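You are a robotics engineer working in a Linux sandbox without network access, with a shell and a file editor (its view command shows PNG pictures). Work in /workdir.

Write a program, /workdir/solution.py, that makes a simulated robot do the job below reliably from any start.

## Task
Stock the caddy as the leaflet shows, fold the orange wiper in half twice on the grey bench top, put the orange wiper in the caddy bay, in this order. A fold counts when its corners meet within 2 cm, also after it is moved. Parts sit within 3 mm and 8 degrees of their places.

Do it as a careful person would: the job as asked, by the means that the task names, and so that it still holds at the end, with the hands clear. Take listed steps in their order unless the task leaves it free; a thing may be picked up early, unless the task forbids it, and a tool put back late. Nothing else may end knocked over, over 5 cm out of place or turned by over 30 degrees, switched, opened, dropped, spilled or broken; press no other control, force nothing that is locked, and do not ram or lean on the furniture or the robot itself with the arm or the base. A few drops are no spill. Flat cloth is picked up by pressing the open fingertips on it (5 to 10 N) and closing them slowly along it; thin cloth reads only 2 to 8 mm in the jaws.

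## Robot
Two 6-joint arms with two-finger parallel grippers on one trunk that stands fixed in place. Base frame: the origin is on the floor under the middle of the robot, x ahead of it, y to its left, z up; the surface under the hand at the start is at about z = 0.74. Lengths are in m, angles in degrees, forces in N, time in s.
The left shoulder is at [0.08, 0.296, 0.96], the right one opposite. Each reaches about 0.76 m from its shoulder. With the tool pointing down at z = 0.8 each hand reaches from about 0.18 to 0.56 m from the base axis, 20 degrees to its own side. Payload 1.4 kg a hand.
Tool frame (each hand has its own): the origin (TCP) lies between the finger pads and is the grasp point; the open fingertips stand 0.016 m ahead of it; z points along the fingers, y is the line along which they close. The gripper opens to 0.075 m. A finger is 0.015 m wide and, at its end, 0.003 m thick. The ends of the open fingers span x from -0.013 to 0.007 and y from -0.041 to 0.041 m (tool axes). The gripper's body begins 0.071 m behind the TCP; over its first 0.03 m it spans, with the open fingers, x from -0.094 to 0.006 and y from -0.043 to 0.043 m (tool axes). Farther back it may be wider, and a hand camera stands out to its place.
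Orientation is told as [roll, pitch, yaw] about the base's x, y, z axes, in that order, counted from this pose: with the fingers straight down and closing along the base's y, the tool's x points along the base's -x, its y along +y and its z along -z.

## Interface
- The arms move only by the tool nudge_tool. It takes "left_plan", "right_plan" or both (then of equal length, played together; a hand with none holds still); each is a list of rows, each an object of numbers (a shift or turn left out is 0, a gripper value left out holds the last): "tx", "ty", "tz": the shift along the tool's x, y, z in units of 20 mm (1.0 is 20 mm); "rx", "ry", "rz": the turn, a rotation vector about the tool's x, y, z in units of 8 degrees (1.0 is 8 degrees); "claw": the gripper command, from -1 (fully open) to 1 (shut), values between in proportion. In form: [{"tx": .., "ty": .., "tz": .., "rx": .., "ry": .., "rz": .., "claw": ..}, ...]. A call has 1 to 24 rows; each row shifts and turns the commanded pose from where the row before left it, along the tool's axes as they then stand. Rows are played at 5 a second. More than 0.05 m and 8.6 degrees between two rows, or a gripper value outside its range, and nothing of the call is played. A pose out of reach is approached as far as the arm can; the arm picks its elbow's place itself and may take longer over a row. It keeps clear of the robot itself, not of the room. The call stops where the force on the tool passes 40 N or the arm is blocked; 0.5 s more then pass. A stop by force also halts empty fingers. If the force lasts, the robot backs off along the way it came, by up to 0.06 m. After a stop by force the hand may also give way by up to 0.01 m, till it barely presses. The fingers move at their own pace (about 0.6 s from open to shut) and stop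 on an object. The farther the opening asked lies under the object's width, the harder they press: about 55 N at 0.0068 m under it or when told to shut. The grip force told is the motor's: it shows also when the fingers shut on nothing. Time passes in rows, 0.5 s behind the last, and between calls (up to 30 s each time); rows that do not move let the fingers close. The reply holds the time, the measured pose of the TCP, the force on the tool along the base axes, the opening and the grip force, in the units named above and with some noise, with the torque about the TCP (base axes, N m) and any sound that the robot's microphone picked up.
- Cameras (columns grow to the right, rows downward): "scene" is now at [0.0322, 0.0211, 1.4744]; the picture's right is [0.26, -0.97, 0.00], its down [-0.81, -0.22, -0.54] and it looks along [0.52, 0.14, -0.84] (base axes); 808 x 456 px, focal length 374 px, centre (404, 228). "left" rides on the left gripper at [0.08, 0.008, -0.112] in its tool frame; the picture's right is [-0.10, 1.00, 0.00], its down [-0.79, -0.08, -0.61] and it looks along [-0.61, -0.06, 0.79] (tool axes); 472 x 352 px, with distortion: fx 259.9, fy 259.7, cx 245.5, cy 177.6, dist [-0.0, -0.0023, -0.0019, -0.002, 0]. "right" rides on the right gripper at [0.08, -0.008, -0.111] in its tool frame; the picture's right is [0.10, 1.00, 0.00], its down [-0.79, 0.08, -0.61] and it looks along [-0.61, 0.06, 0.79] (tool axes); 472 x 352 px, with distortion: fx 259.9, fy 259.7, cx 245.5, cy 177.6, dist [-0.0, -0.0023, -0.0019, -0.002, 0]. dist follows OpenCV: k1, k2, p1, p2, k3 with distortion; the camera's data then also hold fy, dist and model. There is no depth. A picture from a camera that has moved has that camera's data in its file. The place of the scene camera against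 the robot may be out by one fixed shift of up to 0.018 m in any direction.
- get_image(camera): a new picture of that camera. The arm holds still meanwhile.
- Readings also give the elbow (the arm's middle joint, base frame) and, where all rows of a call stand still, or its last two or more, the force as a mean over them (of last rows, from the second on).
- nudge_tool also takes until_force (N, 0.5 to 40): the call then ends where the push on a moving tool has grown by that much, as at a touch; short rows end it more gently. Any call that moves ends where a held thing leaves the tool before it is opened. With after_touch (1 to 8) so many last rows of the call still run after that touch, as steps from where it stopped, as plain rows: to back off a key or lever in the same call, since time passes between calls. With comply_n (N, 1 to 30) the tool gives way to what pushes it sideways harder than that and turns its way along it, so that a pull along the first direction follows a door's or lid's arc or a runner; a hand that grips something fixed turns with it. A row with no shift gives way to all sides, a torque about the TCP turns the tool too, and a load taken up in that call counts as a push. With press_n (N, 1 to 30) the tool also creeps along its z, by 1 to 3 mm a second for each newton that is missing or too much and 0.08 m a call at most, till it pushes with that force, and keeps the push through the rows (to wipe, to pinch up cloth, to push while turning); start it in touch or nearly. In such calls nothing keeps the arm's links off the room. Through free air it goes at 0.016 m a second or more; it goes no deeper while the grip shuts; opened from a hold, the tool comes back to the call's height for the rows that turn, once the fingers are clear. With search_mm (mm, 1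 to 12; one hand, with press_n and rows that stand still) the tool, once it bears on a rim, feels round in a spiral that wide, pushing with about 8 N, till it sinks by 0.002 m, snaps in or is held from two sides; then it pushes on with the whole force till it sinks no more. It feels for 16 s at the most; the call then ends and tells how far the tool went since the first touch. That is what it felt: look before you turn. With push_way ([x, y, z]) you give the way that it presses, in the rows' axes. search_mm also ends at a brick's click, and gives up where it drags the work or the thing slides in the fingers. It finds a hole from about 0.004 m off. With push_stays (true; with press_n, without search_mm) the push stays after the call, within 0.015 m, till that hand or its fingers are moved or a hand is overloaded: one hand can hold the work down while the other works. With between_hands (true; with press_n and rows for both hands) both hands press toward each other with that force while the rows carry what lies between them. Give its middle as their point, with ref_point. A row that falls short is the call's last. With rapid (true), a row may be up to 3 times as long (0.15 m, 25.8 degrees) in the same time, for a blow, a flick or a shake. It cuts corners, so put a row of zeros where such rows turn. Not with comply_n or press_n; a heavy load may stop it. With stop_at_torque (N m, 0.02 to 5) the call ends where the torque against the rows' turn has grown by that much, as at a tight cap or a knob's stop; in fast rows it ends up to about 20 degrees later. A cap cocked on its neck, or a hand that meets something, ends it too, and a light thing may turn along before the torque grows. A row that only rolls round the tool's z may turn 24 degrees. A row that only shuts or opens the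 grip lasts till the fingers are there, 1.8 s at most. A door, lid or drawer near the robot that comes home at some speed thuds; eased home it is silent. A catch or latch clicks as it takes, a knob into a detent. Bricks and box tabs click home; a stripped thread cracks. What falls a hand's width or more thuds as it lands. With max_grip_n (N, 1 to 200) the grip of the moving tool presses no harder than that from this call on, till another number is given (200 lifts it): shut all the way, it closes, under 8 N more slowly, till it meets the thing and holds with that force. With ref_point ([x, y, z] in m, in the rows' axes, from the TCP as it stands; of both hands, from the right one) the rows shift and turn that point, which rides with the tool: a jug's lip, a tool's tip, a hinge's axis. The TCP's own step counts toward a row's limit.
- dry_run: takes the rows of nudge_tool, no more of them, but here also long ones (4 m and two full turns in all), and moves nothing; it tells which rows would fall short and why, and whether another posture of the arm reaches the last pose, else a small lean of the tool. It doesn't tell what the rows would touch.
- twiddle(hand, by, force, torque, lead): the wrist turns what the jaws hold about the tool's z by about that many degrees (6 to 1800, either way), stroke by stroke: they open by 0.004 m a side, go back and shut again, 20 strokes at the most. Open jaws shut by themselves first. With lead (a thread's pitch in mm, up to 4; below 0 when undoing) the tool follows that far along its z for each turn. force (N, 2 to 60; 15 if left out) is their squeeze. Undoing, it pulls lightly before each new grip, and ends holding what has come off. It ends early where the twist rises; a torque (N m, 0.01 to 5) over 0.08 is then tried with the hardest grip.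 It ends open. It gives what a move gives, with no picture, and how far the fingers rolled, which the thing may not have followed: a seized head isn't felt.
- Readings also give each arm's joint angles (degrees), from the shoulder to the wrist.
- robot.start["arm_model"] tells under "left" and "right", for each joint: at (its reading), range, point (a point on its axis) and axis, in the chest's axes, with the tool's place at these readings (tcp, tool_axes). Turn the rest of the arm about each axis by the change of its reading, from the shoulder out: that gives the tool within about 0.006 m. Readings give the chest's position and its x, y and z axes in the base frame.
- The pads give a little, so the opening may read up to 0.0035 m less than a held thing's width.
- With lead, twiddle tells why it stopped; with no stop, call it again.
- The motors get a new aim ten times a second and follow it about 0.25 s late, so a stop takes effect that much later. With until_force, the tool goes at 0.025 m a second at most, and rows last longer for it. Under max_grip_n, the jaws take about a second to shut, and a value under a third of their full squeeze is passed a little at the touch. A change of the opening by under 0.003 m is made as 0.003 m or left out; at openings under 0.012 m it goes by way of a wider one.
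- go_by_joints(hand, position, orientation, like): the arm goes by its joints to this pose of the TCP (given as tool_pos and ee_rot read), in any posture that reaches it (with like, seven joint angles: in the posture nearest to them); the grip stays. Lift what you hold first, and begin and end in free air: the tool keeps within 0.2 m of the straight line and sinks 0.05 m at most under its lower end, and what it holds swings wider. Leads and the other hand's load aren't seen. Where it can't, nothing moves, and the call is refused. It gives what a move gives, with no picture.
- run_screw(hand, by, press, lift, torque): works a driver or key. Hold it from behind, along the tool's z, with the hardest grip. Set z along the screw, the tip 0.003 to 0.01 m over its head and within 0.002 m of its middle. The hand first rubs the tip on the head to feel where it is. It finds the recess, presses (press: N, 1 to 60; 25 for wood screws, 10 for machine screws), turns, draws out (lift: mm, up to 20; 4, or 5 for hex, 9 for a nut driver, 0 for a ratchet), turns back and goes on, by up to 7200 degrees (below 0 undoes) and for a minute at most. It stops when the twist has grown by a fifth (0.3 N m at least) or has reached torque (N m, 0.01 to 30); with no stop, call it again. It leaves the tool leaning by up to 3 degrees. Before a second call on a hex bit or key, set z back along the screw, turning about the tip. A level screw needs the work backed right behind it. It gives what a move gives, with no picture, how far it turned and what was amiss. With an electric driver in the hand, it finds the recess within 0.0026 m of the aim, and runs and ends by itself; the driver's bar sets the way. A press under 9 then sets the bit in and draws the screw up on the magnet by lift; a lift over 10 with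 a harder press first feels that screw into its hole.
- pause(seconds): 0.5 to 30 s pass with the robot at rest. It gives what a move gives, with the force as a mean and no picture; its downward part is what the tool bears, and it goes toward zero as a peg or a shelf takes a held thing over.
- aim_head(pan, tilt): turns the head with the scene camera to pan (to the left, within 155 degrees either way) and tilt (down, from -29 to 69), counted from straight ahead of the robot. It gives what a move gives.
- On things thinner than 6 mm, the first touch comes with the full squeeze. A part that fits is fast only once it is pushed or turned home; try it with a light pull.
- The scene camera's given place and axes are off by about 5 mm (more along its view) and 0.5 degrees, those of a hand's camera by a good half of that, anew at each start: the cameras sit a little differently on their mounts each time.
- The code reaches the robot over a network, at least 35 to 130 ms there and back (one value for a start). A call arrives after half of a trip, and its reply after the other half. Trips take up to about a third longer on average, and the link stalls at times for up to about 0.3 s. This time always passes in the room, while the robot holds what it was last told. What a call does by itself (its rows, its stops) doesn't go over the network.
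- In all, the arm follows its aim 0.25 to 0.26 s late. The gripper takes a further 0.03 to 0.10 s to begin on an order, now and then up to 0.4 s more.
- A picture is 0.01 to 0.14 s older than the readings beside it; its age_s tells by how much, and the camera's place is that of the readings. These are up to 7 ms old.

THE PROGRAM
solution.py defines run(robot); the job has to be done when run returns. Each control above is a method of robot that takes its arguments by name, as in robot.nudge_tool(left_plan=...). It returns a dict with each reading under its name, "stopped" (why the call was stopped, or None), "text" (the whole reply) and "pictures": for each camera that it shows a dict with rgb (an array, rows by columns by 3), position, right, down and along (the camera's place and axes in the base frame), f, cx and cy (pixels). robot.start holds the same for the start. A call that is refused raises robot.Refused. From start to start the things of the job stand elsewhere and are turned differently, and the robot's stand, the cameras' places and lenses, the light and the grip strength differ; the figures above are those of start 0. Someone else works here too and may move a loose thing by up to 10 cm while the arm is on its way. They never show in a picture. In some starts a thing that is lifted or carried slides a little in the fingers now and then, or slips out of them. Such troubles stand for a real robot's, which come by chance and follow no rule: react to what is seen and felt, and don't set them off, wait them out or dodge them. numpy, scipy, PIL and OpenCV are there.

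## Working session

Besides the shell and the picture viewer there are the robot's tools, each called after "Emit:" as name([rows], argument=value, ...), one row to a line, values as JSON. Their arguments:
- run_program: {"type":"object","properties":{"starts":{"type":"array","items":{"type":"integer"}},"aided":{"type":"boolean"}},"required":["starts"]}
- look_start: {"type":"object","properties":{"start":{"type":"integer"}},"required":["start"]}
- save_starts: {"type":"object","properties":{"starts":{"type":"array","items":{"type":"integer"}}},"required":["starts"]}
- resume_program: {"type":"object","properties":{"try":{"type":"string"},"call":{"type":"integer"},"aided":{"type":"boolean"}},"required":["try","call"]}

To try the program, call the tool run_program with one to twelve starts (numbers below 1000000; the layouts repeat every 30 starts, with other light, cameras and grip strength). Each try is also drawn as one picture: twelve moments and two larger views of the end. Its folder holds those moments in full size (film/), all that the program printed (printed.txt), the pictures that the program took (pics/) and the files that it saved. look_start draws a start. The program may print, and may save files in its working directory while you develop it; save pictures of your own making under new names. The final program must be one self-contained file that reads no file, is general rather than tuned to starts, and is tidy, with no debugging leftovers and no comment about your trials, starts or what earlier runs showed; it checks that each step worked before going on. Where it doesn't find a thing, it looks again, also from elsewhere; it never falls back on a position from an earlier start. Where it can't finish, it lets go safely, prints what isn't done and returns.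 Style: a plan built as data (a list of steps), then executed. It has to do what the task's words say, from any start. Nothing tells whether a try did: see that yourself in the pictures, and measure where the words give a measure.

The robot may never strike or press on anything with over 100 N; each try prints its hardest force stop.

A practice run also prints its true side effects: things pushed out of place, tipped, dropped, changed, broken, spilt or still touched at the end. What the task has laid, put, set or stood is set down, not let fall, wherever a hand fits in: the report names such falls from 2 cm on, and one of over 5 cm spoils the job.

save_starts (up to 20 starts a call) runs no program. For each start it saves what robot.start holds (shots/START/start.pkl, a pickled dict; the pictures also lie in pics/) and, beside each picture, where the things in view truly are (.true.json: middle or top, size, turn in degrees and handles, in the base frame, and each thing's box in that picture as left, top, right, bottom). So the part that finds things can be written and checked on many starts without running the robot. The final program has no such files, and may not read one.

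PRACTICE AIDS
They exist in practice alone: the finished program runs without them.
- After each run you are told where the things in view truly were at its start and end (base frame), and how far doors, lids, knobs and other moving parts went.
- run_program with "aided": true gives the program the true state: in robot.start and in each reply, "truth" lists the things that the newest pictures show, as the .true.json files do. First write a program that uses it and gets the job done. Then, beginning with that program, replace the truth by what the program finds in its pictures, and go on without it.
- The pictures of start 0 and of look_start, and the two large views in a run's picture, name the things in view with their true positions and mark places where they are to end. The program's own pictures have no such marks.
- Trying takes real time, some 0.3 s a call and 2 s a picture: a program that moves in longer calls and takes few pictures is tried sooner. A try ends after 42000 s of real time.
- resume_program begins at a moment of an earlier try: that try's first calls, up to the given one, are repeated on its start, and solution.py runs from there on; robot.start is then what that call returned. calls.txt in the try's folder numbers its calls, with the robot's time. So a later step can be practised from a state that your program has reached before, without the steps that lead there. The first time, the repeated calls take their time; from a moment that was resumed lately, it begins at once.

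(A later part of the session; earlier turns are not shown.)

```bash
cd /workdir/dev; cat src/10_arm.py | sed -n 95,310p
```

```text
    sag = [slack, 0.45 * out[1:].sum(), 0, 3.8 * (out[3] - out[2]), -0.2 * np.tanh((angles[4] - 90) / 15), 0]
    root = pose_of(arm_root(hand))
    real = root @ small_motion(errors[6:]) @ between(root, pose_at(hand, angles + errors[:6] + sag))
    return real @ np.linalg.inv(pose_at(hand, angles))


def give_under(hand, angles, force):
    """By how much the joints give way when the fingertips press with a force."""
    tips = [carry(pose_at(hand, angles + turn), FINGER_END) for turn in np.r_[np.zeros((1, 6)), 0.01 * np.eye(6)]]
    return np.degrees((tips[1:] - tips[0]) @ force / np.radians(0.01) / STIFFNESS)


@dataclass
class Arm:
    """What is known of one arm: its readings, its fitted errors and how it is commanded.

    The command lies beyond the aimed joint angles by lag, which overcomes the joints' friction.
    """

    hand: str
    errors: np.ndarray = field(default_factory=lambda: np.zeros(12))
    camera_error: np.ndarray = field(default_factory=lambda: np.eye(4))
    lag: np.ndarray = field(default_factory=lambda: np.zeros(6))
    aim: np.ndarray = None
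    command: np.ndarray = None
    read: np.ndarray = None
    angles: np.ndarray = None
    force: np.ndarray = None
    opening: float = FULL_OPENING
    slack: float = 0.0

    def take(self, reply, way=()):
        """Take over the readings after the arm has come along a way of joint angles."""
        roll, pitch, yaw = reply[f"{self.hand}_ee_rot"]
        self.read = tool_pose(reply[f"{self.hand}_tool_pos"], yaw, -pitch, roll)
        angles = joints_at(self.hand, self.read)
        if self.angles is not None:
            between_ends = [each[0] for each in way if abs(each[0] - angles[0]) > 0.5]
            for change in np.diff([self.angles[0], *between_ends, angles[0]]):
                self.slack = np.clip(self.slack - change, -PLAY, PLAY)
        self.angles = angles
        self.force = np.array(reply.get(f"{self.hand}_mean force", reply[f"{self.hand}_contact_force"]))
        self.opening = reply[f"{self.hand}_opening"]

    def rebase(self, lag):
        """Reckon the command anew from the readings."""
        self.aim, self.lag = self.angles, lag
        self.command = pose_at(self.hand, self.angles + lag)

    def steps(self, poses, forces):
        """For each pose as read: the aim, the lag and the command that presses with a force."""
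        aim, lag = self.aim, self.lag
        for pose, force in zip(poses, forces):
            before, aim = aim, joints_at(self.hand, pose)
            lag = np.clip(lag + 10 * (aim - before), np.minimum(lag, -FRICTION), np.maximum(lag, FRICTION))
            give = 0 if force is None else give_under(self.hand, aim, force)
            yield aim, lag, pose_at(self.hand, aim + lag + give)

    def error_at(self, read):
        return reading_error(self.hand, read, self.errors, self.slack)

    def as_read(self, real):
        read = real
        for _ in range(3):
            read = np.linalg.solve(self.error_at(read), real)
        return read

    def leeway(self, points, axes):
        """The length and the least joint angle that the arm has to spare at real tool points and axes."""
        root = pose_of(arm_root(self.hand))
        back = root @ np.linalg.inv(root @ small_motion(self.errors[6:]))
        angles, spare = solve_arm(self.hand, carry(back, points), back[:3, :3] @ axes)
        lowest, highest = JOINT_RANGE[:, 0] + np.maximum(self.errors[:6], 0), JOINT_RANGE[:, 1] + np.minimum(self.errors[:6], 0)
        return spare, np.minimum(angles - lowest, highest - angles).min(-1)

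    def reaches(self, points, axes, spare=0.012, angle=4.0):
        length_left, angle_left = self.leeway(points, axes)
        return (length_left > spare) & (angle_left > angle)

    @property
    def pose(self):
        return self.error_at(self.read) @ self.read

    @property
    def point(self):
        return self.pose[:3, 3]

    @property
    def balls(self):
        return balls_at(self.hand, self.pose, self.opening)


def claw_for(opening):
    return float(np.clip(1 - 2 * opening / FULL_OPENING, -1, 1))


def row_between(start, end):
    six = six_of(between(start, end))
    values = np.r_[six[:3] / 0.02, np.degrees(six[3:]) / 8]
    return dict(zip(("tx", "ty", "tz", "rx", "ry", "rz"), values.tolist()))


def spread(starts, goals, step, turn):
    """Equally many evenly spaced poses for several hands, from their starts to their goals."""
    gaps = np.array([gap(start, goal) for start, goal in zip(starts, goals)])
    count = max(1, int(np.ceil((gaps / [step, turn]).max() - 1e-6)))
    return [[blend(start, goal, (k + 1) / count) for k in range(count)] for start, goal in zip(starts, goals)]


class Rig:
    """The robot, moved and read in corrected poses."""

    def __init__(self, robot):
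        self.robot = robot
        self.arms = {hand: Arm(hand) for hand in SIDE}
        self.scene_error = np.eye(4)
        self.take(robot.start)
        for arm in self.arms.values():
            arm.rebase(arm.lag)

    def take(self, reply, ways=None):
        for hand, arm in self.arms.items():
            arm.take(reply, (ways or {}).get(hand, ()))
        return reply

    def play(self, ways, openings=None, forces=None, rest=0, touching=False, **options):
        """Take hands through equally many poses as read; tells why it stopped, if it did.

        openings and forces hold, for some of the hands, one value for each pose. The next move
        makes up for what a hand has fallen short by, unless it presses or may be touching something.
        """
        openings, forces = openings or {}, forces or {}
        steps = {hand: list(self.arms[hand].steps(way, forces.get(hand, [None] * len(way)))) for hand, way in ways.items()}
        plans, lasts = {hand: [] for hand in ways}, [self.arms[hand].command for hand in ways]
        for index, commands in enumerate(zip(*([command for _, _, command in each] for each in steps.values()))):
            for hand, last, poses in zip(ways, lasts, spread(lasts, commands, 0.049, 8.5)):
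                jaws = {"claw": claw_for(openings[hand][index])} if hand in openings else {}
                plans[hand] += [{**row_between(*pair), **jaws} for pair in zip([last] + poses, poses)]
            lasts = commands
        before = {hand: self.arms[hand].angles for hand in ways}
        total = len(next(iter(plans.values()))) + rest
        for part in np.array_split(np.arange(total), -(-total // 24)):
            rows = {f"{hand}_plan": [(plan + [{}] * rest)[k] for k in part] for hand, plan in plans.items()}
            reply = self.robot.nudge_tool(**rows, **options)
            stopped = reply["stopped"] or ("out of reach" if "out of reach" in reply["text"] else None)
            if stopped:
                break
        self.take(reply, {hand: [aim for aim, _, _ in each] for hand, each in steps.items() if not stopped})
        for hand, each in steps.items():
            arm = self.arms[hand]
            arm.aim, arm.lag, arm.command = each[-1]
            dbg_move(self, hand, reply, options)  #dbg
            if stopped:
                arm.rebase(np.zeros(6))
            elif hand not in forces and not touching:
                moved = (np.abs(arm.angles - before[hand]) > 0.1) & (np.abs(arm.lag) >= FRICTION)
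                lag = np.clip(joints_at(hand, arm.command) - arm.angles, -1.6 * FRICTION, 1.6 * FRICTION)
                arm.rebase(lag + 0.25 * moved * (np.sign(arm.lag) * FRICTION - lag))
        return stopped

    def glide(self, ways, step=0.038, jaws=None, **options):
        """Take hands through equally many poses as read, in steps of a length; jaws tells their openings."""
        fine = {hand: [pose_at(hand, self.arms[hand].aim)] for hand in ways}
        for goals in zip(*ways.values()):
            for hand, poses in zip(ways, spread([each[-1] for each in fine.values()], goals, step, min(7.0, 400 * step))):
                fine[hand] += poses
        openings = {hand: [opening] * len(fine[hand]) for hand, opening in (jaws or {}).items()}
        return self.play({hand: poses[1:] for hand, poses in fine.items()}, openings, **options)

    def move(self, ways, **options):
        return self.glide({hand: [self.arms[hand].as_read(pose) for pose in way] for hand, way in ways.items()},
                          **options)

    def shift(self, shifts, **options):
        return self.move({hand: [shifted(self.arms[hand].pose, by)] for hand, by in shifts.items()}, **options)

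    def settle(self, poses, within=0.001, tries=3, **options):
        """Move hands to poses, and again where they have come to rest beside them."""
        for _ in range(tries):
            off = {hand: [pose] for hand, pose in poses.items()
                   if (np.array(gap(self.arms[hand].pose, pose)) > (within, 0.7)).any()}
            if off:
                halves = {hand: [blend(self.arms[hand].pose, way[0], 0.6)] + way for hand, way in off.items()}
                self.move(halves, **options)

    def press(self, ways, forces, openings=None, **options):
        """Take hands through poses in touch with something, one row each, while they press with forces."""
        return self.play({hand: [self.arms[hand].as_read(pose) for pose in way] for hand, way in ways.items()},
                         openings, forces, **options)

    def swing(self, goals, **options):
        """Take hands to poses by turning their joints evenly, never sinking below both ends."""
        ways = {}
        for hand, goal in goals.items():
            arm = self.arms[hand]
            last = arm.as_read(goal)
            way = [pose_at(hand, arm.aim + share * (joints_at(hand, last) - arm.aim)) for share in (0.25, 0.5, 0.75)]
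            floor = min(lowest_of(arm.read), lowest_of(last))
            ways[hand] = [shifted(pose, UP * max(0, floor - lowest_of(pose))) for pose in way] + [last]
        return self.glide(ways, **options)

    def look(self, camera):
        view = View(self.robot.get_image(camera=camera)["pictures"][camera])
        if camera == "scene":
            view.pose = view.given @ self.scene_error
        else:
            arm = self.arms[camera]
            view.read, view.slack, view.tool, view.opening = arm.read, arm.slack, arm.pose, arm.opening
            view.pose = arm.error_at(arm.read) @ view.given @ arm.camera_error
        view.arms_in_view = [arm.balls for hand, arm in self.arms.items() if hand != camera]
        dbg_view(self, camera, view)  #dbg
        return view
```

```bash
cd /workdir/dev; python3 f1.py 12 13 140 2>&1 | cut -c1-260 | tail -40
```

```text
127_start4 c 9  [0.0022, 0.0013] l len 287 near 9 far 279 hang(n-f) [  8.   7. 263.] end [ -3. -25.  15.] | r len 268 near 5 far 263 hang(n-f) [-11.   7. 289.] end [ -1. -24.   2.]
128_start4 c 7  [0.002, 0.0015] l len 287 near 143 far 145 hang(n-f) [ -9. -36.   9.] end [-10. -31.   0.] | r len 268 near 130 far 138 hang(n-f) [-9. -8.  9.] end [ -8. -10.   8.]
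130_start4 c 7  [0.0022, 0.0015] l len 287 near 144 far 144 hang(n-f) [-14. -42.  11.] end [-10.  -1.   0.] | r len 268 near 132 far 136 hang(n-f) [-13. -22.  10.] end [-11. -18.   7.]
135_start4 c 7  [0.002, 0.0015] l len 287 near 141 far 146 hang(n-f) [-22.  -3.  -5.] end [-19.  -1.   0.] | r len 268 near 130 far 137 hang(n-f) [-4. -3. 13.] end [-1. -1. 10.]
137_start0 c 85  [0.0022, 0.0025] l len 294 near 135 far 160 hang(n-f) [ 9.  2. 26.] end [25. -1. -6.] | r len 281 near 131 far 150 hang(n-f) [ 2. -5. 31.] end [28. -3. -6.]
137_start0 c 268  [0.002, 0.002] l len 270 near 123 far 147 hang(n-f) [  1. -14.   7.] end [  4. -14.  -1.] | r len 256 near 108 far 148 hang(n-f) [  0. -10.  24.] end [17. -9. -9.]
137_start10 c 309  [0.0018, 0.002] l len 242 near 119 far 123 hang(n-f) [  3.   6. -28.] end [-39.   2.  -5.] | r len 279 near 142 far 137 hang(n-f) [ -4.   2. -19.] end [-29.   0.   3.]
137_start22 c 141  [0.0023, 0.0023] l len 263 near 116 far 147 hang(n-f) [-3. -1.  7.] end [-5. -3.  0.] | r len 269 near 119 far 150 hang(n-f) [-12.  -9.   2.] end [-4. -5.  4.]
137_start7 c 156  [0.0021, 0.0021] l len 285 near 137 far 148 hang(n-f) [-8.  7. -2.] end [-6. -3.  8.] | r len 295 near 142 far 153 hang(n-f) [-11.   0.   3.] end [ 1.  5. 16.]
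138_start22 c 7  [0.0023, 0.0023] l len 263 near 119 far 145 hang(n-f) [-2. -2. 19.] end [-2.  4.  1.] | r len 269 near 117 far 152 hang(n-f) [ 8. -5.  3.] end [  1. -13.   2.]
139_start22 c 5  [0.0023, 0.0023] l len 263 near 117 far 146 hang(n-f) [ 2. -1. 17.] end [ 4. -6.  0.] | r len 269 near 117 far 152 hang(n-f) [ 8. -7.  4.] end [  6. -15.   2.]
140_start22 c 7  [0.0019, 0.0023] l len 263 near 117 far 146 hang(n-f) [ 2. -9. -8.] end [-27. -14.   0.] | r len 269 near 118 far 151 hang(n-f) [-13. -15.   0.] end [ -5. -16.   3.]
```

```bash
cd /workdir/dev; cat c50t.py; cat > d1.py <<'EOF'
def slide(rig,room,spots,shifts,weight=4.5):
    pinches={h:[Pinch(at_height(spots[h],BENCH_Z+0.003),level(90+t),0.02,facing=level(t),cost=(t/20)**2) for t in (0,-30,30)] for h in spots}
    idle=next((a.balls for h,a in rig.arms.items() if h not in spots),None)
    holds=choose_holds(room,pinches,idle); hover_over(rig,room,holds,0.035)
    [rig.look(h) for h in spots]
    weights=dict.fromkeys(spots,weight)
    misses=touch_down(rig,{h:holds[h].pose() for h in spots},weights)
    before=tips(rig,spots)
    n=int(max(np.linalg.norm(s) for s in shifts.values())/0.004)+2
    ways={h:[shifted(holds[h].pose(),misses[h]+s*shifts[h]) for s in line(0,1,n)] for h in spots}
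    rig.press(ways,{h:[2.5*unit(shifts[h])-weight*UP]*n for h in spots})
    dbg('slid',{h:(np.round(1e3*shifts[h]),np.round(1e3*(tips(rig)[h]-before[h]))) for h in spots}); SE('pressed')
    lift_off(rig,weights,0.04)
    [rig.look(h) for h in spots]; SE('lifted')
def run(robot):
    global middle_line
    rig,caddy=dev_setup(robot,False); rig.look('scene'); room=dev_room(caddy,rig.arms); room.trailed=0
    off=ARGS
    o=survey(rig,'start'); c=W('flat'); order=np.argsort(-c[:,1]); ids={h:sorted(i,key=lambda k:c[k,0]) for h,i in (('left',order[:2]),('right',order[2:]))}
    old=middle_line
    def middle_line(room,outline):
        m,holds=old(room,outline); m=Hem({h:p+off*level(0) for h,p in m.corners.items()}); return m,hem_holds(room,m,middle_pleats)
    fold_first(rig,room,o)
    for k in range(3):
        park(rig,room); rig.look('scene'); c=W('round'); SE('round')
        errs={h:at_height(c[f]-c[n],0) for h,(n,f) in ids.items()}
        dbg('ERRS',errs)
        if max(np.linalg.norm(e) for e in errs.values())<0.005: break
        spots={h:c[n]+np.array([0.03 if errs[h][0]<0.004 else 0.085,-0.035*SIDE[h],0]) for h,(n,f) in ids.items()}
        slide(rig,room,spots,errs)
    park(rig,room); rig.look('scene'); SE('end')
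EOF
./B.sh d1.py '-0.018' 22 && echo ok
```

```text
def run(robot):
    global END_GAP
    rig,caddy=dev_setup(robot,park=False); rig.look('scene'); room=dev_room(caddy,rig.arms)
    index,steps,room.trailed,END_GAP=ARGS
    cloth_loop(rig,room,index,1e9,steps,True)
ok
```

Emit:
resume_program(try="137_start22", call=138, aided=true)

```text
start 22: the program ran to its end; ended at 370 s after 59 calls; force stops 0; side effects: none; picture: runs/141_start22/film.png
truly, at the start (base frame, m): oil bottle middle [0.51, 0.236, 0.784], turned -8.0 degrees; spirit bottle middle [0.483, 0.383, 0.778], turned -88.0 degrees; grease pot middle [0.6, 0.145, 0.764], turned -93.0 degrees; polish bottle middle [0.619, 0.246, 0.774], turned 14.0 degrees; swab tube middle [0.284, 0.372, 0.78], turned 147.0 degrees; brass brush middle [0.437, 0.232, 0.781], turned -111.0 degrees; go gauge middle [0.317, 0.189, 0.773], turned -103.0 degrees; loupe middle [0.303, 0.226, 0.761], turned 92.0 degrees; no-go gauge middle [0.312, 0.273, 0.773], turned -71.0 degrees; bristle brush middle [0.441, 0.19, 0.781], turned -72.0 degrees; orange wiper middle [0.458, -0.279, 0.765], its own corners [[0.468, -0.284, 0.741], [0.403, -0.355, 0.741], [0.501, -0.26, 0.76], [0.473, -0.17, 0.741]], 19% lying open; grey bench top top [0.548, -0.16, 0.74], turned -90.0 degrees; caddy bay top [0.348, 0.055, 0.744], turned -90.0 degrees; care caddy middle [0.398, 0.055, 0.752], turned -90.0 degrees
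truly, at the end (base frame, m): oil bottle middle [0.51, 0.236, 0.784], turned -8.0 degrees; spirit bottle middle [0.483, 0.383, 0.778], turned -88.0 degrees; grease pot middle [0.6, 0.145, 0.764], turned -93.0 degrees; polish bottle middle [0.619, 0.246, 0.774], turned 14.0 degrees; swab tube middle [0.284, 0.372, 0.78], turned 147.0 degrees; brass brush middle [0.437, 0.232, 0.781], turned -111.0 degrees; go gauge middle [0.317, 0.189, 0.773], turned -103.0 degrees; loupe middle [0.303, 0.226, 0.761], turned 92.0 degrees; no-go gauge middle [0.312, 0.273, 0.773], turned -71.0 degrees; bristle brush middle [0.441, 0.19, 0.781], turned -72.0 degrees; orange wiper middle [0.341, -0.238, 0.743], its own corners [[0.276, -0.092, 0.741], [0.254, -0.372, 0.741], [0.26, -0.374, 0.745], [0.295, -0.095, 0.745]], 50% lying open; grey bench top top [0.548, -0.16, 0.74], turned -90.0 degrees; caddy bay top [0.348, 0.055, 0.744], turned -90.0 degrees
```

```bash
cd /workdir/dev; C=230 ./L.sh 1 'strip err|slid|ERRS|closed \[0|touch'; ls ../runs/141_start22/*.pkl | xargs -n1 basename | tr '\n' ' '; cat full.py
```

```text
== 141_start22
c7 touch {'left': (([-2.3, 2.1, -1.9]), ([ 0.2, -0.4, 8.3])), 'right': (([-0.2, -0.4, -1.2]), ([-0.3, 0.2, 7.8]))}
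c12 closed [0.0023, 0.0023]
c21 strip errors (along, out) [([0.297, -0.094], [10.0, -31.0, -3.0]), ([0.288, -0.389], [10.0, -38.0, -8.0])]
c21 ERRS {'left': ([-0.031, 0.011, 0. ]), 'right': ([-0.038, 0.011, 0. ])}
c27 touch {'left': (([-0.3, -0.3, -1.5]), ([ 0. , -1. , 8.4])), 'right': (([-4. , 0.3, -1. ]), ([ 0.9, -0.6, 7.3]))}
c28 slid {'left': (([-31., 11., 0.]), ([-26., 10., 0.])), 'right': (([-38., 11., 0.]), ([-34., 9., 0.]))}
c28 strip errors (along, out) [([0.296, -0.093], [4.0, -28.0, -1.0]), ([0.267, -0.376], [11.0, -32.0, -16.0])]
c31 strip errors (along, out) [([0.296, -0.093], [2.0, -19.0, -3.0]), ([0.266, -0.376], [11.0, -29.0, -9.0])]
c33 strip errors (along, out) [([0.296, -0.093], [2.0, -19.0, -3.0]), ([0.266, -0.376], [11.0, -29.0, -9.0])]
c33 ERRS {'left': ([-0.019, 0.004, 0. ]), 'right': ([-0.028, 0.014, 0. ])}
c40 touch {'left': (([-0.8, 1.6, -1.7]), ([-1.8, 2.3, 4.8])), 'right': (([-1.4, 0.1, -1. ]), ([0.5, 0.6, 7.4]))}
c41 slid {'left': (([-19., 4., 0.]), ([-15., 4., 1.])), 'right': (([-28., 14., 0.]), ([-26., 12., 0.]))}
c41 strip errors (along, out) [([0.287, -0.092], [2.0, -19.0, -3.0]), ([0.255, -0.369], [9.0, -22.0, -18.0])]
c44 strip errors (along, out) [([0.287, -0.092], [1.0, -19.0, -3.0]), ([0.255, -0.37], [5.0, -13.0, -4.0])]
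c46 strip errors (along, out) [([0.287, -0.092], [1.0, -19.0, -3.0]), ([0.255, -0.37], [5.0, -13.0, -4.0])]
c46 ERRS {'left': ([-0.019, 0.003, 0. ]), 'right': ([-0.012, 0.007, 0. ])}
c53 touch {'left': (([-0. , -0.4, -1.4]), ([-0.3, 0.2, 5.6])), 'right': (([-1.2, -0.2, -0.9]), ([-0.6, 1. , 5.6]))}
c54 slid {'left': (([-19., 3., 0.]), ([-16., 1., 0.])), 'right': (([-12., 7., 0.]), ([-10., 5., 0.]))}
c54 strip errors (along, out) [([0.277, -0.091], [2.0, -19.0, -4.0]), ([0.254, -0.371], [3.0, -8.0, -6.0])]
c57 strip errors (along, out) [([0.276, -0.092], [1.0, -19.0, -4.0]), ([0.254, -0.372], [1.0, -6.0, -4.0])]
c59 strip errors (along, out) [([0.276, -0.092], [1.0, -19.0, -4.0]), ([0.254, -0.372], [1.0, -6.0, -4.0])]
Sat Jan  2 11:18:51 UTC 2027
s000_cal.pkl v000_scene.pkl v001_scene.pkl v002_left.pkl v003_right.pkl v004_scene.pkl v005_left.pkl v006_right.pkl v007_scene.pkl v008_left.pkl v009_right.pkl v010_left.pkl v011_right.pkl v012_scene.pkl v013_left.pkl v014_right.pkl v015_left.pkl v016_right.pkl v017_scene.pkl v018_left.pkl v019_right.pkl v020_left.pkl v021_right.pkl v022_scene.pkl import sys,glob,pickle,numpy as np,cv2
from lib import *
# full.py cols scale RUN:n,n : whole pictures upright with true corners
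cols=int(sys.argv[1]); S=float(sys.argv[2]); ims=[]
for a in sys.argv[3:]:
    R,ns=a.split(':'); fs=sorted(glob.glob(f'../runs/{R}*/v*.pkl'))
    for n in ns.split(','):
        if int(n)>=len(fs): continue
        n=max(min(int(n),len(fs)-1),-len(fs)); v=load_view(fs[int(n)]); im=v.rgb; w=v.truth.get('orange wiper'); c=v.project(np.array(w['own_corners'])) if w else []
        if v.cam=='scene':
            m=v.project(np.array(w['centre'])).astype(int); im=cv2.resize(cv2.getRectSubPix(im,(236,176),tuple(map(float,m))),(472,352),interpolation=cv2.INTER_CUBIC); c=(c-m+[118,88])*2
        else: im=im[::-1,::-1]; c=np.array([471,351])-c if w else []
        im=cv2.resize(np.ascontiguousarray(im),None,fx=S,fy=S,interpolation=cv2.INTER_CUBIC); im=np.clip(im*1.2,0,255).astype(np.uint8)[...,::-1].copy(); cv2.putText(im,fs[int(n)].split('/')[-1][:-4],(2,14),0,0.5,(0,255,0))
        for k,p in enumerate(c): cv2.circle(im,tuple(int(x*S) for x in p),2,[(255,0,0),(0,255,0),(255,255,0),(255,0,255)][k],-1)
        ims.append(im)
while len(ims)%cols: ims.append(ims[0]*0)
cv2.imwrite('../view/v.png',np.vstack([np.hstack(ims[i:i+cols]) for i in range(0,len(ims),cols)]))
```

```bash
cd /workdir/dev; python3 full.py 3 0.9 141:7,8,9,12,13,14,22,20,21; grep -E "wiper (round|pressed|lifted)" ../runs/141_start22/log.txt | cut -c1-170
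```

```text
[98s c21 t310.4] wiper round [[0.297, -0.094, 0.741], [0.288, -0.389, 0.741], [0.326, -0.4, 0.749], [0.328, -0.105, 0.744]] 0.55 0.759 sides [0.033 0.295 0.04  0.295]
[98s c21 t310.4] wiper round [[0.297, -0.094, 0.741], [0.288, -0.389, 0.741], [0.326, -0.4, 0.749], [0.328, -0.105, 0.744]] 0.55 0.759 sides [0.033 0.295 0.04  0.295]
[132s c28 t323.3] wiper pressed [[0.296, -0.093, 0.741], [0.267, -0.376, 0.741], [0.298, -0.39, 0.757], [0.323, -0.1, 0.742]] 0.51 0.758 sides [0.028 0.284 0.038 0.291]
[140s c31 t325.0] wiper lifted [[0.296, -0.093, 0.741], [0.266, -0.376, 0.741], [0.294, -0.39, 0.75], [0.315, -0.097, 0.744]] 0.51 0.757 sides [0.02  0.285 0.033 0.294]
[145s c33 t330.3] wiper round [[0.296, -0.093, 0.741], [0.266, -0.376, 0.741], [0.294, -0.39, 0.75], [0.315, -0.097, 0.744]] 0.51 0.757 sides [0.02  0.285 0.033 0.294]
[145s c33 t330.3] wiper round [[0.296, -0.093, 0.741], [0.266, -0.376, 0.741], [0.294, -0.39, 0.75], [0.315, -0.097, 0.744]] 0.51 0.757 sides [0.02  0.285 0.033 0.294]
[176s c41 t343.5] wiper pressed [[0.287, -0.092, 0.741], [0.255, -0.369, 0.741], [0.276, -0.38, 0.759], [0.306, -0.096, 0.744]] 0.49 0.759 sides [0.02  0.279 0.03  0.286]
[184s c44 t345.1] wiper lifted [[0.287, -0.092, 0.741], [0.255, -0.37, 0.741], [0.267, -0.377, 0.745], [0.306, -0.095, 0.744]] 0.49 0.759 sides [0.019 0.28  0.014 0.285]
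[189s c46 t350.8] wiper round [[0.287, -0.092, 0.741], [0.255, -0.37, 0.741], [0.267, -0.377, 0.745], [0.306, -0.095, 0.744]] 0.49 0.759 sides [0.019 0.28  0.014 0.285]
[189s c46 t350.8] wiper round [[0.287, -0.092, 0.741], [0.255, -0.37, 0.741], [0.267, -0.377, 0.745], [0.306, -0.095, 0.744]] 0.49 0.759 sides [0.019 0.28  0.014 0.285]
[216s c54 t363.1] wiper pressed [[0.277, -0.091, 0.741], [0.254, -0.371, 0.741], [0.262, -0.375, 0.747], [0.296, -0.095, 0.745]] 0.5 0.76 sides [0.02  0.281 0.011 0.282]
[223s c57 t364.7] wiper lifted [[0.276, -0.092, 0.741], [0.254, -0.372, 0.741], [0.26, -0.374, 0.745], [0.295, -0.095, 0.745]] 0.5 0.76 sides [0.02  0.281 0.007 0.281]
```

View /workdir/view/v.png

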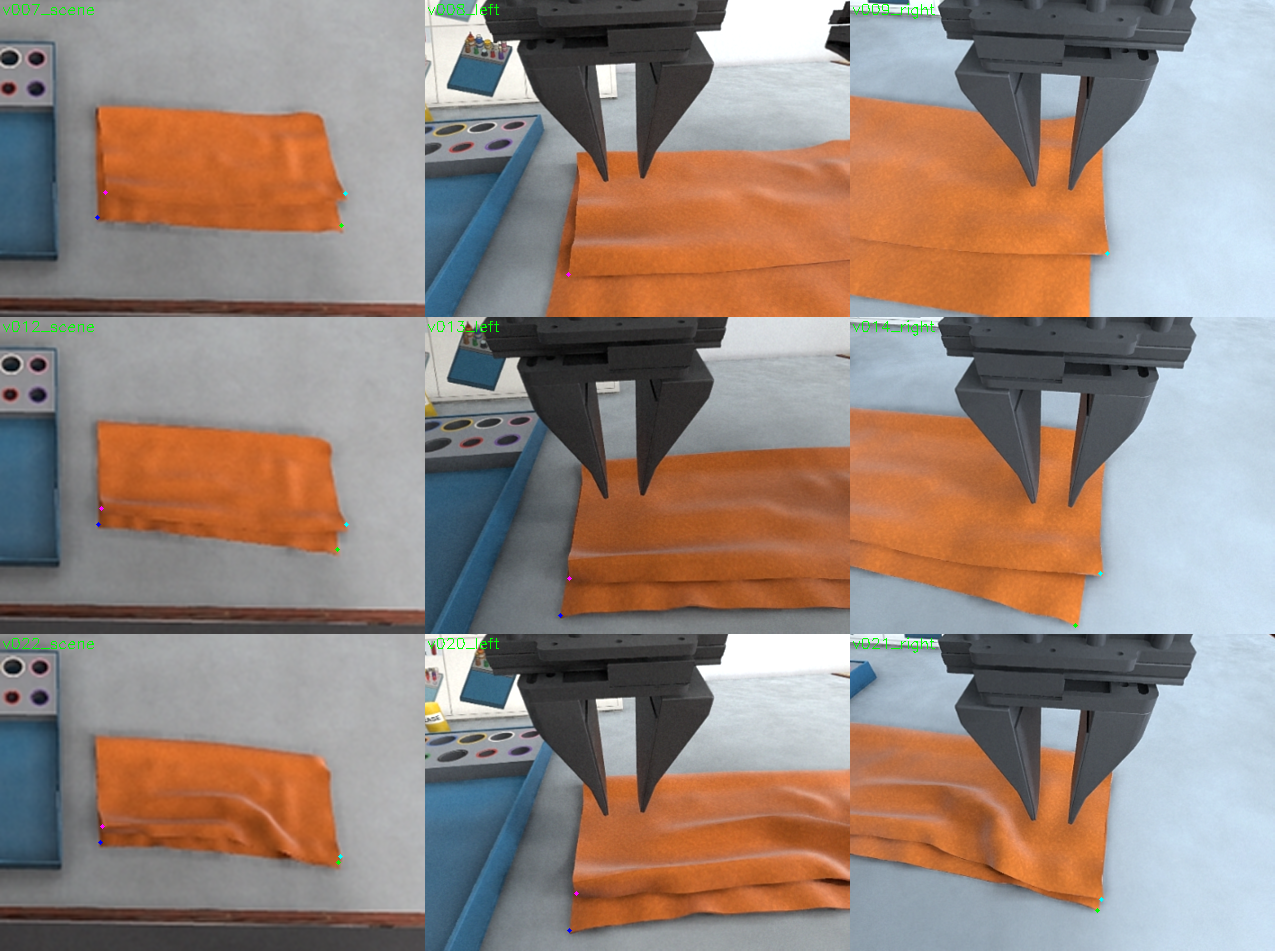

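```bash
cd /workdir/runs; ls ../dev/old* ; for n in $(seq 70 127); do R=$(printf %03d $n); v=$(cat ${R}_*/log.txt 2>/dev/null | grep -E "# fold1 fold1 err" | sed -E 's/.*err \[ *([0-9.]+) +([0-9.]+) *\].*/\1 \2/' | awk '{printf "%d/%d ", $1*1000,$2*1000}'); [ -n "$v" ] && echo "$R: $v"; done
```

```text
../dev/old_62.py
../dev/old_62b.py
../dev/old_62e.py
../dev/old_64e.py
../dev/old_64f.py
../dev/old_64g.py
../dev/old_66.py
../dev/old_66_folding.py
../dev/old_66b.py
../dev/old_66c.py
../dev/old_66d.py
../dev/old_66e.py
../dev/old_66f.py
../dev/old_66g.py
../dev/old_66h.py
../dev/old_66i.py
../dev/old_66j.py
../dev/old_66k.py
../dev/old_66l.py
../dev/old_66m.py
../dev/old_66n.py
../dev/old_66o.py
../dev/old_arm.py
../dev/old_fold1.py
../dev/old_fold2.py
../dev/old_handling.py
../dev/old_wiper.py
../dev/old_wiper2.py
../dev/old_wiper3.py
105: 18/12 17/17 23/28 105/62 34/13 
106: 274/278 
107: 269/257 
108: 24/17 
109: 152/203 
110: 15/4 
115: 64/67 
116: 24/10 
117: 296/274 
118: 6/18 
119: 12/20 36/9 
120: 261/282 13/20 13/3 17/10 270/289 284/287 8/9 20/38 
126: 281/286 
127: 24/29 
```

```bash
cd /workdir/dev; cat > d2.py <<'EOF'
def pull(rig,room,corners,shifts,opening=0.032):
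    along=unit(at_height(corners['right']-corners['left'],0)); inward=np.cross(UP,along)
    pinches={h:[Pinch(at_height(corners[h]+0.016*inward+SIDE[h]*along*(0.010+opening/2),BENCH_Z+0.004),SIDE[h]*along,opening,SIDE[h]*along*opening/2,facing=inward,weight=5.5)] for h in SIDE}
    holds=choose_holds(room,pinches); hover_over(rig,room,holds,0.035)
    [rig.look(h) for h in SIDE]
    holds=close_on(rig,holds); SE('closed')
    ends={h:hold.moved(pose_of(shifts[h])) for h,hold in holds.items()}
    lead_wiper(rig,room,{h:[e.pinch.at(0)+0.02*UP-0.5*shifts[h],e.pinch.at(0)+0.014*UP] for h,e in ends.items()},axes_of(holds),step=0.012)
    [rig.look(h) for h in SIDE]; SE('pulled')
    misses=touch_down(rig,{h:e.pose(0) for h,e in ends.items()},dict.fromkeys(SIDE,2.0)); rig.look('scene'); SE('down')
    ops=line(0.003,opening,8)
    rig.press({h:[shifted(e.pose(o),misses[h]) for o in ops] for h,e in ends.items()},{h:[-1.5*unit(e.pinch.drift)-2.0*UP]*8 for h,e in ends.items()},dict.fromkeys(SIDE,ops))
    lift_off(rig,dict.fromkeys(SIDE,2.0),0.04)
    [rig.look(h) for h in SIDE]; SE('lifted')
def run(robot):
    global middle_line
    rig,caddy=dev_setup(robot,False); rig.look('scene'); room=dev_room(caddy,rig.arms); room.trailed=0
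    off=ARGS
    o=survey(rig,'start'); c=W('flat'); order=np.argsort(-c[:,1]); ids={h:sorted(i,key=lambda k:c[k,0]) for h,i in (('left',order[:2]),('right',order[2:]))}
    old=middle_line
    def middle_line(room,outline):
        m,holds=old(room,outline); m=Hem({h:p+off*level(0) for h,p in m.corners.items()}); return m,hem_holds(room,m,middle_pleats)
    fold_first(rig,room,o)
    for k in range(3):
        rig.look('scene'); c=W('round'); SE('round')
        errs={h:at_height(c[f]-c[n],0) for h,(n,f) in ids.items()}
        dbg('ERRS',errs)
        if max(np.linalg.norm(e) for e in errs.values())<0.004: break
        try: pull(rig,room,{h:c[n] for h,(n,f) in ids.items()},errs)
        except Trouble as e: dbg('TROUBLE',e); let_go(rig,room)
    park(rig,room); rig.look('scene'); SE('end')
EOF
./B.sh d2.py '-0.018' 22 && echo ok
```

```text
ok
```

Emit:
resume_program(try="137_start22", call=138, aided=true)

```text
start 22: the program ran to its end; ended at 383 s after 83 calls; force stops 0; side effects: none; picture: runs/142_start22/film.png
truly, at the start (base frame, m): oil bottle middle [0.51, 0.236, 0.784], turned -8.0 degrees; spirit bottle middle [0.483, 0.383, 0.778], turned -88.0 degrees; grease pot middle [0.6, 0.145, 0.764], turned -93.0 degrees; polish bottle middle [0.619, 0.246, 0.774], turned 14.0 degrees; swab tube middle [0.284, 0.372, 0.78], turned 147.0 degrees; brass brush middle [0.437, 0.232, 0.781], turned -111.0 degrees; go gauge middle [0.317, 0.189, 0.773], turned -103.0 degrees; loupe middle [0.303, 0.226, 0.761], turned 92.0 degrees; no-go gauge middle [0.312, 0.273, 0.773], turned -71.0 degrees; bristle brush middle [0.441, 0.19, 0.781], turned -72.0 degrees; orange wiper middle [0.458, -0.279, 0.765], its own corners [[0.468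, -0.284, 0.741], [0.403, -0.355, 0.741], [0.501, -0.26, 0.76], [0.473, -0.17, 0.741]], 19% lying open; grey bench top top [0.548, -0.16, 0.74], turned -90.0 degrees; caddy bay top [0.348, 0.055, 0.744], turned -90.0 degrees; care caddy middle [0.398, 0.055, 0.752], turned -90.0 degrees
truly, at the end (base frame, m): oil bottle middle [0.51, 0.236, 0.784], turned -8.0 degrees; spirit bottle middle [0.483, 0.383, 0.778], turned -88.0 degrees; grease pot middle [0.6, 0.145, 0.764], turned -93.0 degrees; polish bottle middle [0.619, 0.246, 0.774], turned 14.0 degrees; swab tube middle [0.284, 0.372, 0.78], turned 147.0 degrees; brass brush middle [0.437, 0.232, 0.781], turned -111.0 degrees; go gauge middle [0.317, 0.189, 0.773], turned -103.0 degrees; loupe middle [0.303, 0.226, 0.761], turned 92.0 degrees; no-go gauge middle [0.312, 0.273, 0.773], turned -71.0 degrees; bristle brush middle [0.441, 0.19, 0.781], turned -72.0 degrees; orange wiper middle [0.358, -0.243, 0.743], its own corners [[0.292, -0.095, 0.741], [0.288, -0.39, 0.741], [0.284, -0.387, 0.743], [0.29, -0.093, 0.742]], 49% lying open; grey bench top top [0.548, -0.16, 0.74], turned -90.0 degrees; caddy bay top [0.348, 0.055, 0.744], turned -90.0 degrees
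```

```bash
cd /workdir/dev; C=230 ./L.sh 1 'strip err|ERRS|closed \[0|touch'; ls ../runs/142_start22/*.pkl | xargs -n1 basename | tr '\n' ' '
```

```text
== 142_start22
c5 touch {'left': (([-1.7, 1.1, -2. ]), ([-1.1, 1.8, 8. ])), 'right': (([-0.4, -0.2, -1. ]), ([ 0.1, -1.7, 8.5]))}
c10 closed [0.0023, 0.0023]
c18 strip errors (along, out) [([0.293, -0.095], [11.0, -29.0, -4.0]), ([0.287, -0.39], [11.0, -39.0, -8.0])]
c18 ERRS {'left': ([-0.029, 0.011, 0. ]), 'right': ([-0.039, 0.011, 0. ])}
c25 touch {'left': (([-1.8, 1.7, -2.6]), ([-0.9, 1.3, 6.6])), 'right': (([-0.7, 0.4, -2. ]), ([-0.1, 0. , 6.5]))}
c30 closed [0.0019, 0.0]
c30 TROUBLE the fingers did not catch the wiper
c33 strip errors (along, out) [([0.292, -0.095], [-24.0, 20.0, -3.0]), ([0.287, -0.39], [-4.0, 37.0, -7.0])]
c33 ERRS {'left': ([-0.02 , 0.024, 0. ]), 'right': ([-0.037, 0.004, 0. ])}
c40 touch {'left': (([-1.1, 0.8, -2.6]), ([-1.3, 0.6, 5.6])), 'right': (([-1.6, 0.3, -1.8]), ([ 1.1, -0.9, 8.1]))}
c45 closed [0.0023, 0.0015]
c45 strip errors (along, out) [([0.292, -0.096], [-52.0, 22.0, -10.0]), ([0.288, -0.389], [19.0, 44.0, -39.0])]
c48 strip errors (along, out) [([0.292, -0.096], [25.0, -1.0, -4.0]), ([0.288, -0.389], [-26.0, -4.0, -28.0])]
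c51 touch {'left': (([-0.9, 1.1, -1.5]), ([ 0.5, -0.1, 4. ])), 'right': (([-1.9, 0.5, -1. ]), ([ 0.6, -0.1, 1.7]))}
c52 strip errors (along, out) [([0.292, -0.094], [25.0, -1.0, -2.0]), ([0.288, -0.389], [-27.0, -1.0, -13.0])]
c56 strip errors (along, out) [([0.292, -0.094], [-3.0, -2.0, 0.0]), ([0.288, -0.391], [-14.0, 8.0, -3.0])]
c57 strip errors (along, out) [([0.292, -0.094], [-3.0, -2.0, 0.0]), ([0.288, -0.391], [-14.0, 8.0, -3.0])]
c57 ERRS {'left': ([-0.002, -0.003, 0. ]), 'right': ([ 0.008, -0.014, 0. ])}
c64 touch {'left': (([ 0. , 0.1, -2. ]), ([ 1.9, -0.8, 6.9])), 'right': (([-0.7, 0.6, -1.2]), ([0.1, 0.1, 5.2]))}
c69 closed [0.0023, 0.0023]
c69 strip errors (along, out) [([0.293, -0.096], [25.0, -1.0, -7.0]), ([0.288, -0.388], [-43.0, 6.0, -23.0])]
c72 strip errors (along, out) [([0.293, -0.095], [28.0, 4.0, -1.0]), ([0.288, -0.388], [-32.0, 0.0, -12.0])]
c76 touch {'left': (([-1. , 1.4, -1.4]), ([-1.3, -0.1, 2. ])), 'right': (([-2.2, 0.7, -1. ]), ([ 0. , -0.1, 2.6]))}
c77 strip errors (along, out) [([0.292, -0.094], [27.0, 2.0, -1.0]), ([0.288, -0.388], [-31.0, 4.0, -1.0])]
c81 strip errors (along, out) [([0.292, -0.095], [-2.0, 2.0, -1.0]), ([0.288, -0.39], [-3.0, 4.0, -2.0])]
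c83 strip errors (along, out) [([0.292, -0.095], [-2.0, 2.0, -1.0]), ([0.288, -0.39], [-3.0, 4.0, -2.0])]
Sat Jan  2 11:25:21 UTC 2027
s000_cal.pkl v000_scene.pkl v001_scene.pkl v002_left.pkl v003_right.pkl v004_scene.pkl v005_left.pkl v006_right.pkl v007_scene.pkl v008_left.pkl v009_right.pkl v010_left.pkl v011_right.pkl v012_scene.pkl v013_left.pkl v014_right.pkl v015_left.pkl v016_right.pkl v017_left.pkl v018_right.pkl v019_scene.pkl v020_left.pkl v021_right.pkl v022_scene.pkl v023_left.pkl v024_right.pkl v025_left.pkl v026_right.pkl v027_left.pkl v028_right.pkl v029_scene.pkl v030_left.pkl v031_right.pkl v032_scene.pkl 
```

```bash
cd /workdir/dev; cat src/20_view.py | sed -n 1,105p | grep -vE '^\s*$' | head -100; cat > r1.py <<'EOF'
import sys,glob,numpy as np,cv2
from lib import *
# r1.py cols RUN:n,n : rectified corner regions with true corners
cols=int(sys.argv[1]); ims=[]
for a in sys.argv[2:]:
    R,ns=a.split(':'); fs=sorted(glob.glob(f'../runs/{R}*/v*.pkl'))
    for n in ns.split(','):
        v=load_view(fs[int(n)]); c=np.array(v.truth['orange wiper']['own_corners']); t=tip_of(v.tool)
        m=c[np.linalg.norm(c-t,axis=1).argsort()[:2]].mean(0); m[2]=WIPER_Z+0.001
        g=np.linspace(0.06,-0.06,300); P=m+g[:,None,None]*level(0)+g[None,:,None]*level(90)
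        px=v.project(P); im=np.stack([v.sample(px,v.rgb[...,k]) for k in range(3)],-1)
        im=np.clip(im*1.2,0,255).astype(np.uint8)[...,::-1].copy()
        for p in c: cv2.circle(im,(int(150-(p[1]-m[1])*2500),int(150-(p[0]-m[0])*2500)),2,(255,0,0),-1)
        cv2.putText(im,fs[int(n)].split('/')[-1][:-4],(2,14),0,0.5,(0,255,0)); ims.append(im)
while len(ims)%cols: ims.append(ims[0]*0)
cv2.imwrite('../view/v.png',np.vstack([np.hstack(ims[i:i+cols]) for i in range(0,len(ims),cols)]))
EOF
python3 r1.py 4 142:8,9,13,14,20,21,30,31 141:13,14,20,21
```

```text
# ---------------------------------------------------------------- pictures
class View:
    """A picture without lens distortion, and the pose of its camera."""
    def __init__(self, picture):
        self.focal = np.array([picture["f"], picture.get("fy", picture["f"])])
        self.centre = np.array([picture["cx"], picture["cy"]])
        self.rgb = picture["rgb"].astype(np.float32)
        if "dist" in picture:
            matrix = np.r_[np.c_[np.diag(self.focal), self.centre], [UP]]
            maps = cv2.initUndistortRectifyMap(matrix, np.asarray(picture["dist"], float), None, matrix,
                                               self.rgb.shape[1::-1], cv2.CV_32FC1)
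            self.rgb = cv2.remap(self.rgb, *maps, cv2.INTER_LINEAR, borderMode=cv2.BORDER_REPLICATE)
        axes = np.stack([picture["right"], picture["down"], picture["along"]], 1)
        self.given = self.pose = pose_of(picture["position"], Rotation.from_matrix(axes).as_matrix())
        self.read = self.slack = self.tool = self.opening = None
        self.arms_in_view = []
    @property
    def eye(self):
        return self.pose[:3, 3]
    @cached_property
    def smooth(self):
        return blurred(self.rgb, 0.7)
    def project(self, points, pose=None):
        pose = self.pose if pose is None else pose
        local = (np.asarray(points) - pose[:3, 3]) @ pose[:3, :3]
        return local[..., :2] / np.maximum(local[..., 2:], 1e-3) * self.focal + self.centre
    def rays(self, pixels):
        flat = (np.asarray(pixels, float) - self.centre) / self.focal
        return unit(np.concatenate([flat, np.ones_like(flat[..., :1])], -1) @ self.pose[:3, :3].T)
    def on_plane(self, pixels, z):
        rays = self.rays(pixels)
        return self.eye + rays * (z - self.eye[2]) / np.minimum(rays[..., 2:], -1e-3)
    def inside(self, pixels, border=2):
        return ((pixels >= border) & (pixels < np.array(self.rgb.shape[1::-1]) - 1 - border)).all(-1)
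    def sample(self, pixels, image=None):
        image = self.rgb if image is None else image
        places = pixels.reshape(-1, pixels.shape[-2], 2).astype(np.float32)
        values = cv2.remap(image, places, None, cv2.INTER_LINEAR, borderMode=cv2.BORDER_REPLICATE)
        return values.reshape(pixels.shape[:-1] + image.shape[2:])
class Chart:
    """A level grid of cells; rows run along the base's x, columns along its y."""
    def __init__(self, low, high, cell):
        self.low, self.cell = np.array(low[:2], float), cell
        self.shape = tuple(np.ceil((np.array(high[:2]) - self.low) / cell).astype(int) + 1)
    def points(self, z):
        places = self.place(np.moveaxis(np.indices(self.shape), 0, -1))
        return np.concatenate([places, np.full(self.shape + (1,), z)], -1)
    def place(self, cells):
        return self.low + np.asarray(cells) * self.cell
    def cells(self, points):
        return (np.asarray(points)[..., :2] - self.low) / self.cell
    def read(self, values, points, outside=0.0):
        cells = np.moveaxis(self.cells(points), -1, 0)
        return ndimage.map_coordinates(values.astype(float), cells, order=1, cval=outside)
def blurred(image, sigma):
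    return cv2.GaussianBlur(image.astype(np.float32), (0, 0), sigma)
def tint(rgb):
    """Colour without brightness."""
    logs = np.log(np.asarray(rgb, np.float32) + 20)
    return logs - logs.mean(-1, keepdims=True)
def largest_patch(mask, within=True):
    """The patch of a mask that has most cells within another."""
    labels = ndimage.label(mask)[0]
    counts = np.bincount(labels[mask & within], minlength=1)
    return mask & (labels == counts.argmax())
def peaks(scores, places):
    """Where each row of scores is highest, between the evenly spaced places; how high; if inside."""
    best = np.clip(scores.argmax(1), 1, len(places) - 2)
    before, top, after = (scores[np.arange(len(best)), best + k] for k in (-1, 0, 1))
    share = np.clip((before - after) / np.minimum(2 * (before - 2 * top + after), -1e-6), -1, 1)
    return places[best] + share * (places[1] - places[0]), top, (top >= before) & (top >= after)
def image_normals(view, points, tangents, pose=None):
    """Pixels of points on a curve and the curve's unit normals in the picture."""
    pixels = view.project(points, pose)
    along = view.project(points + 1e-4 * tangents, pose) - pixels
    return pixels, unit(np.stack([along[..., 1], -along[..., 0]], -1))
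```

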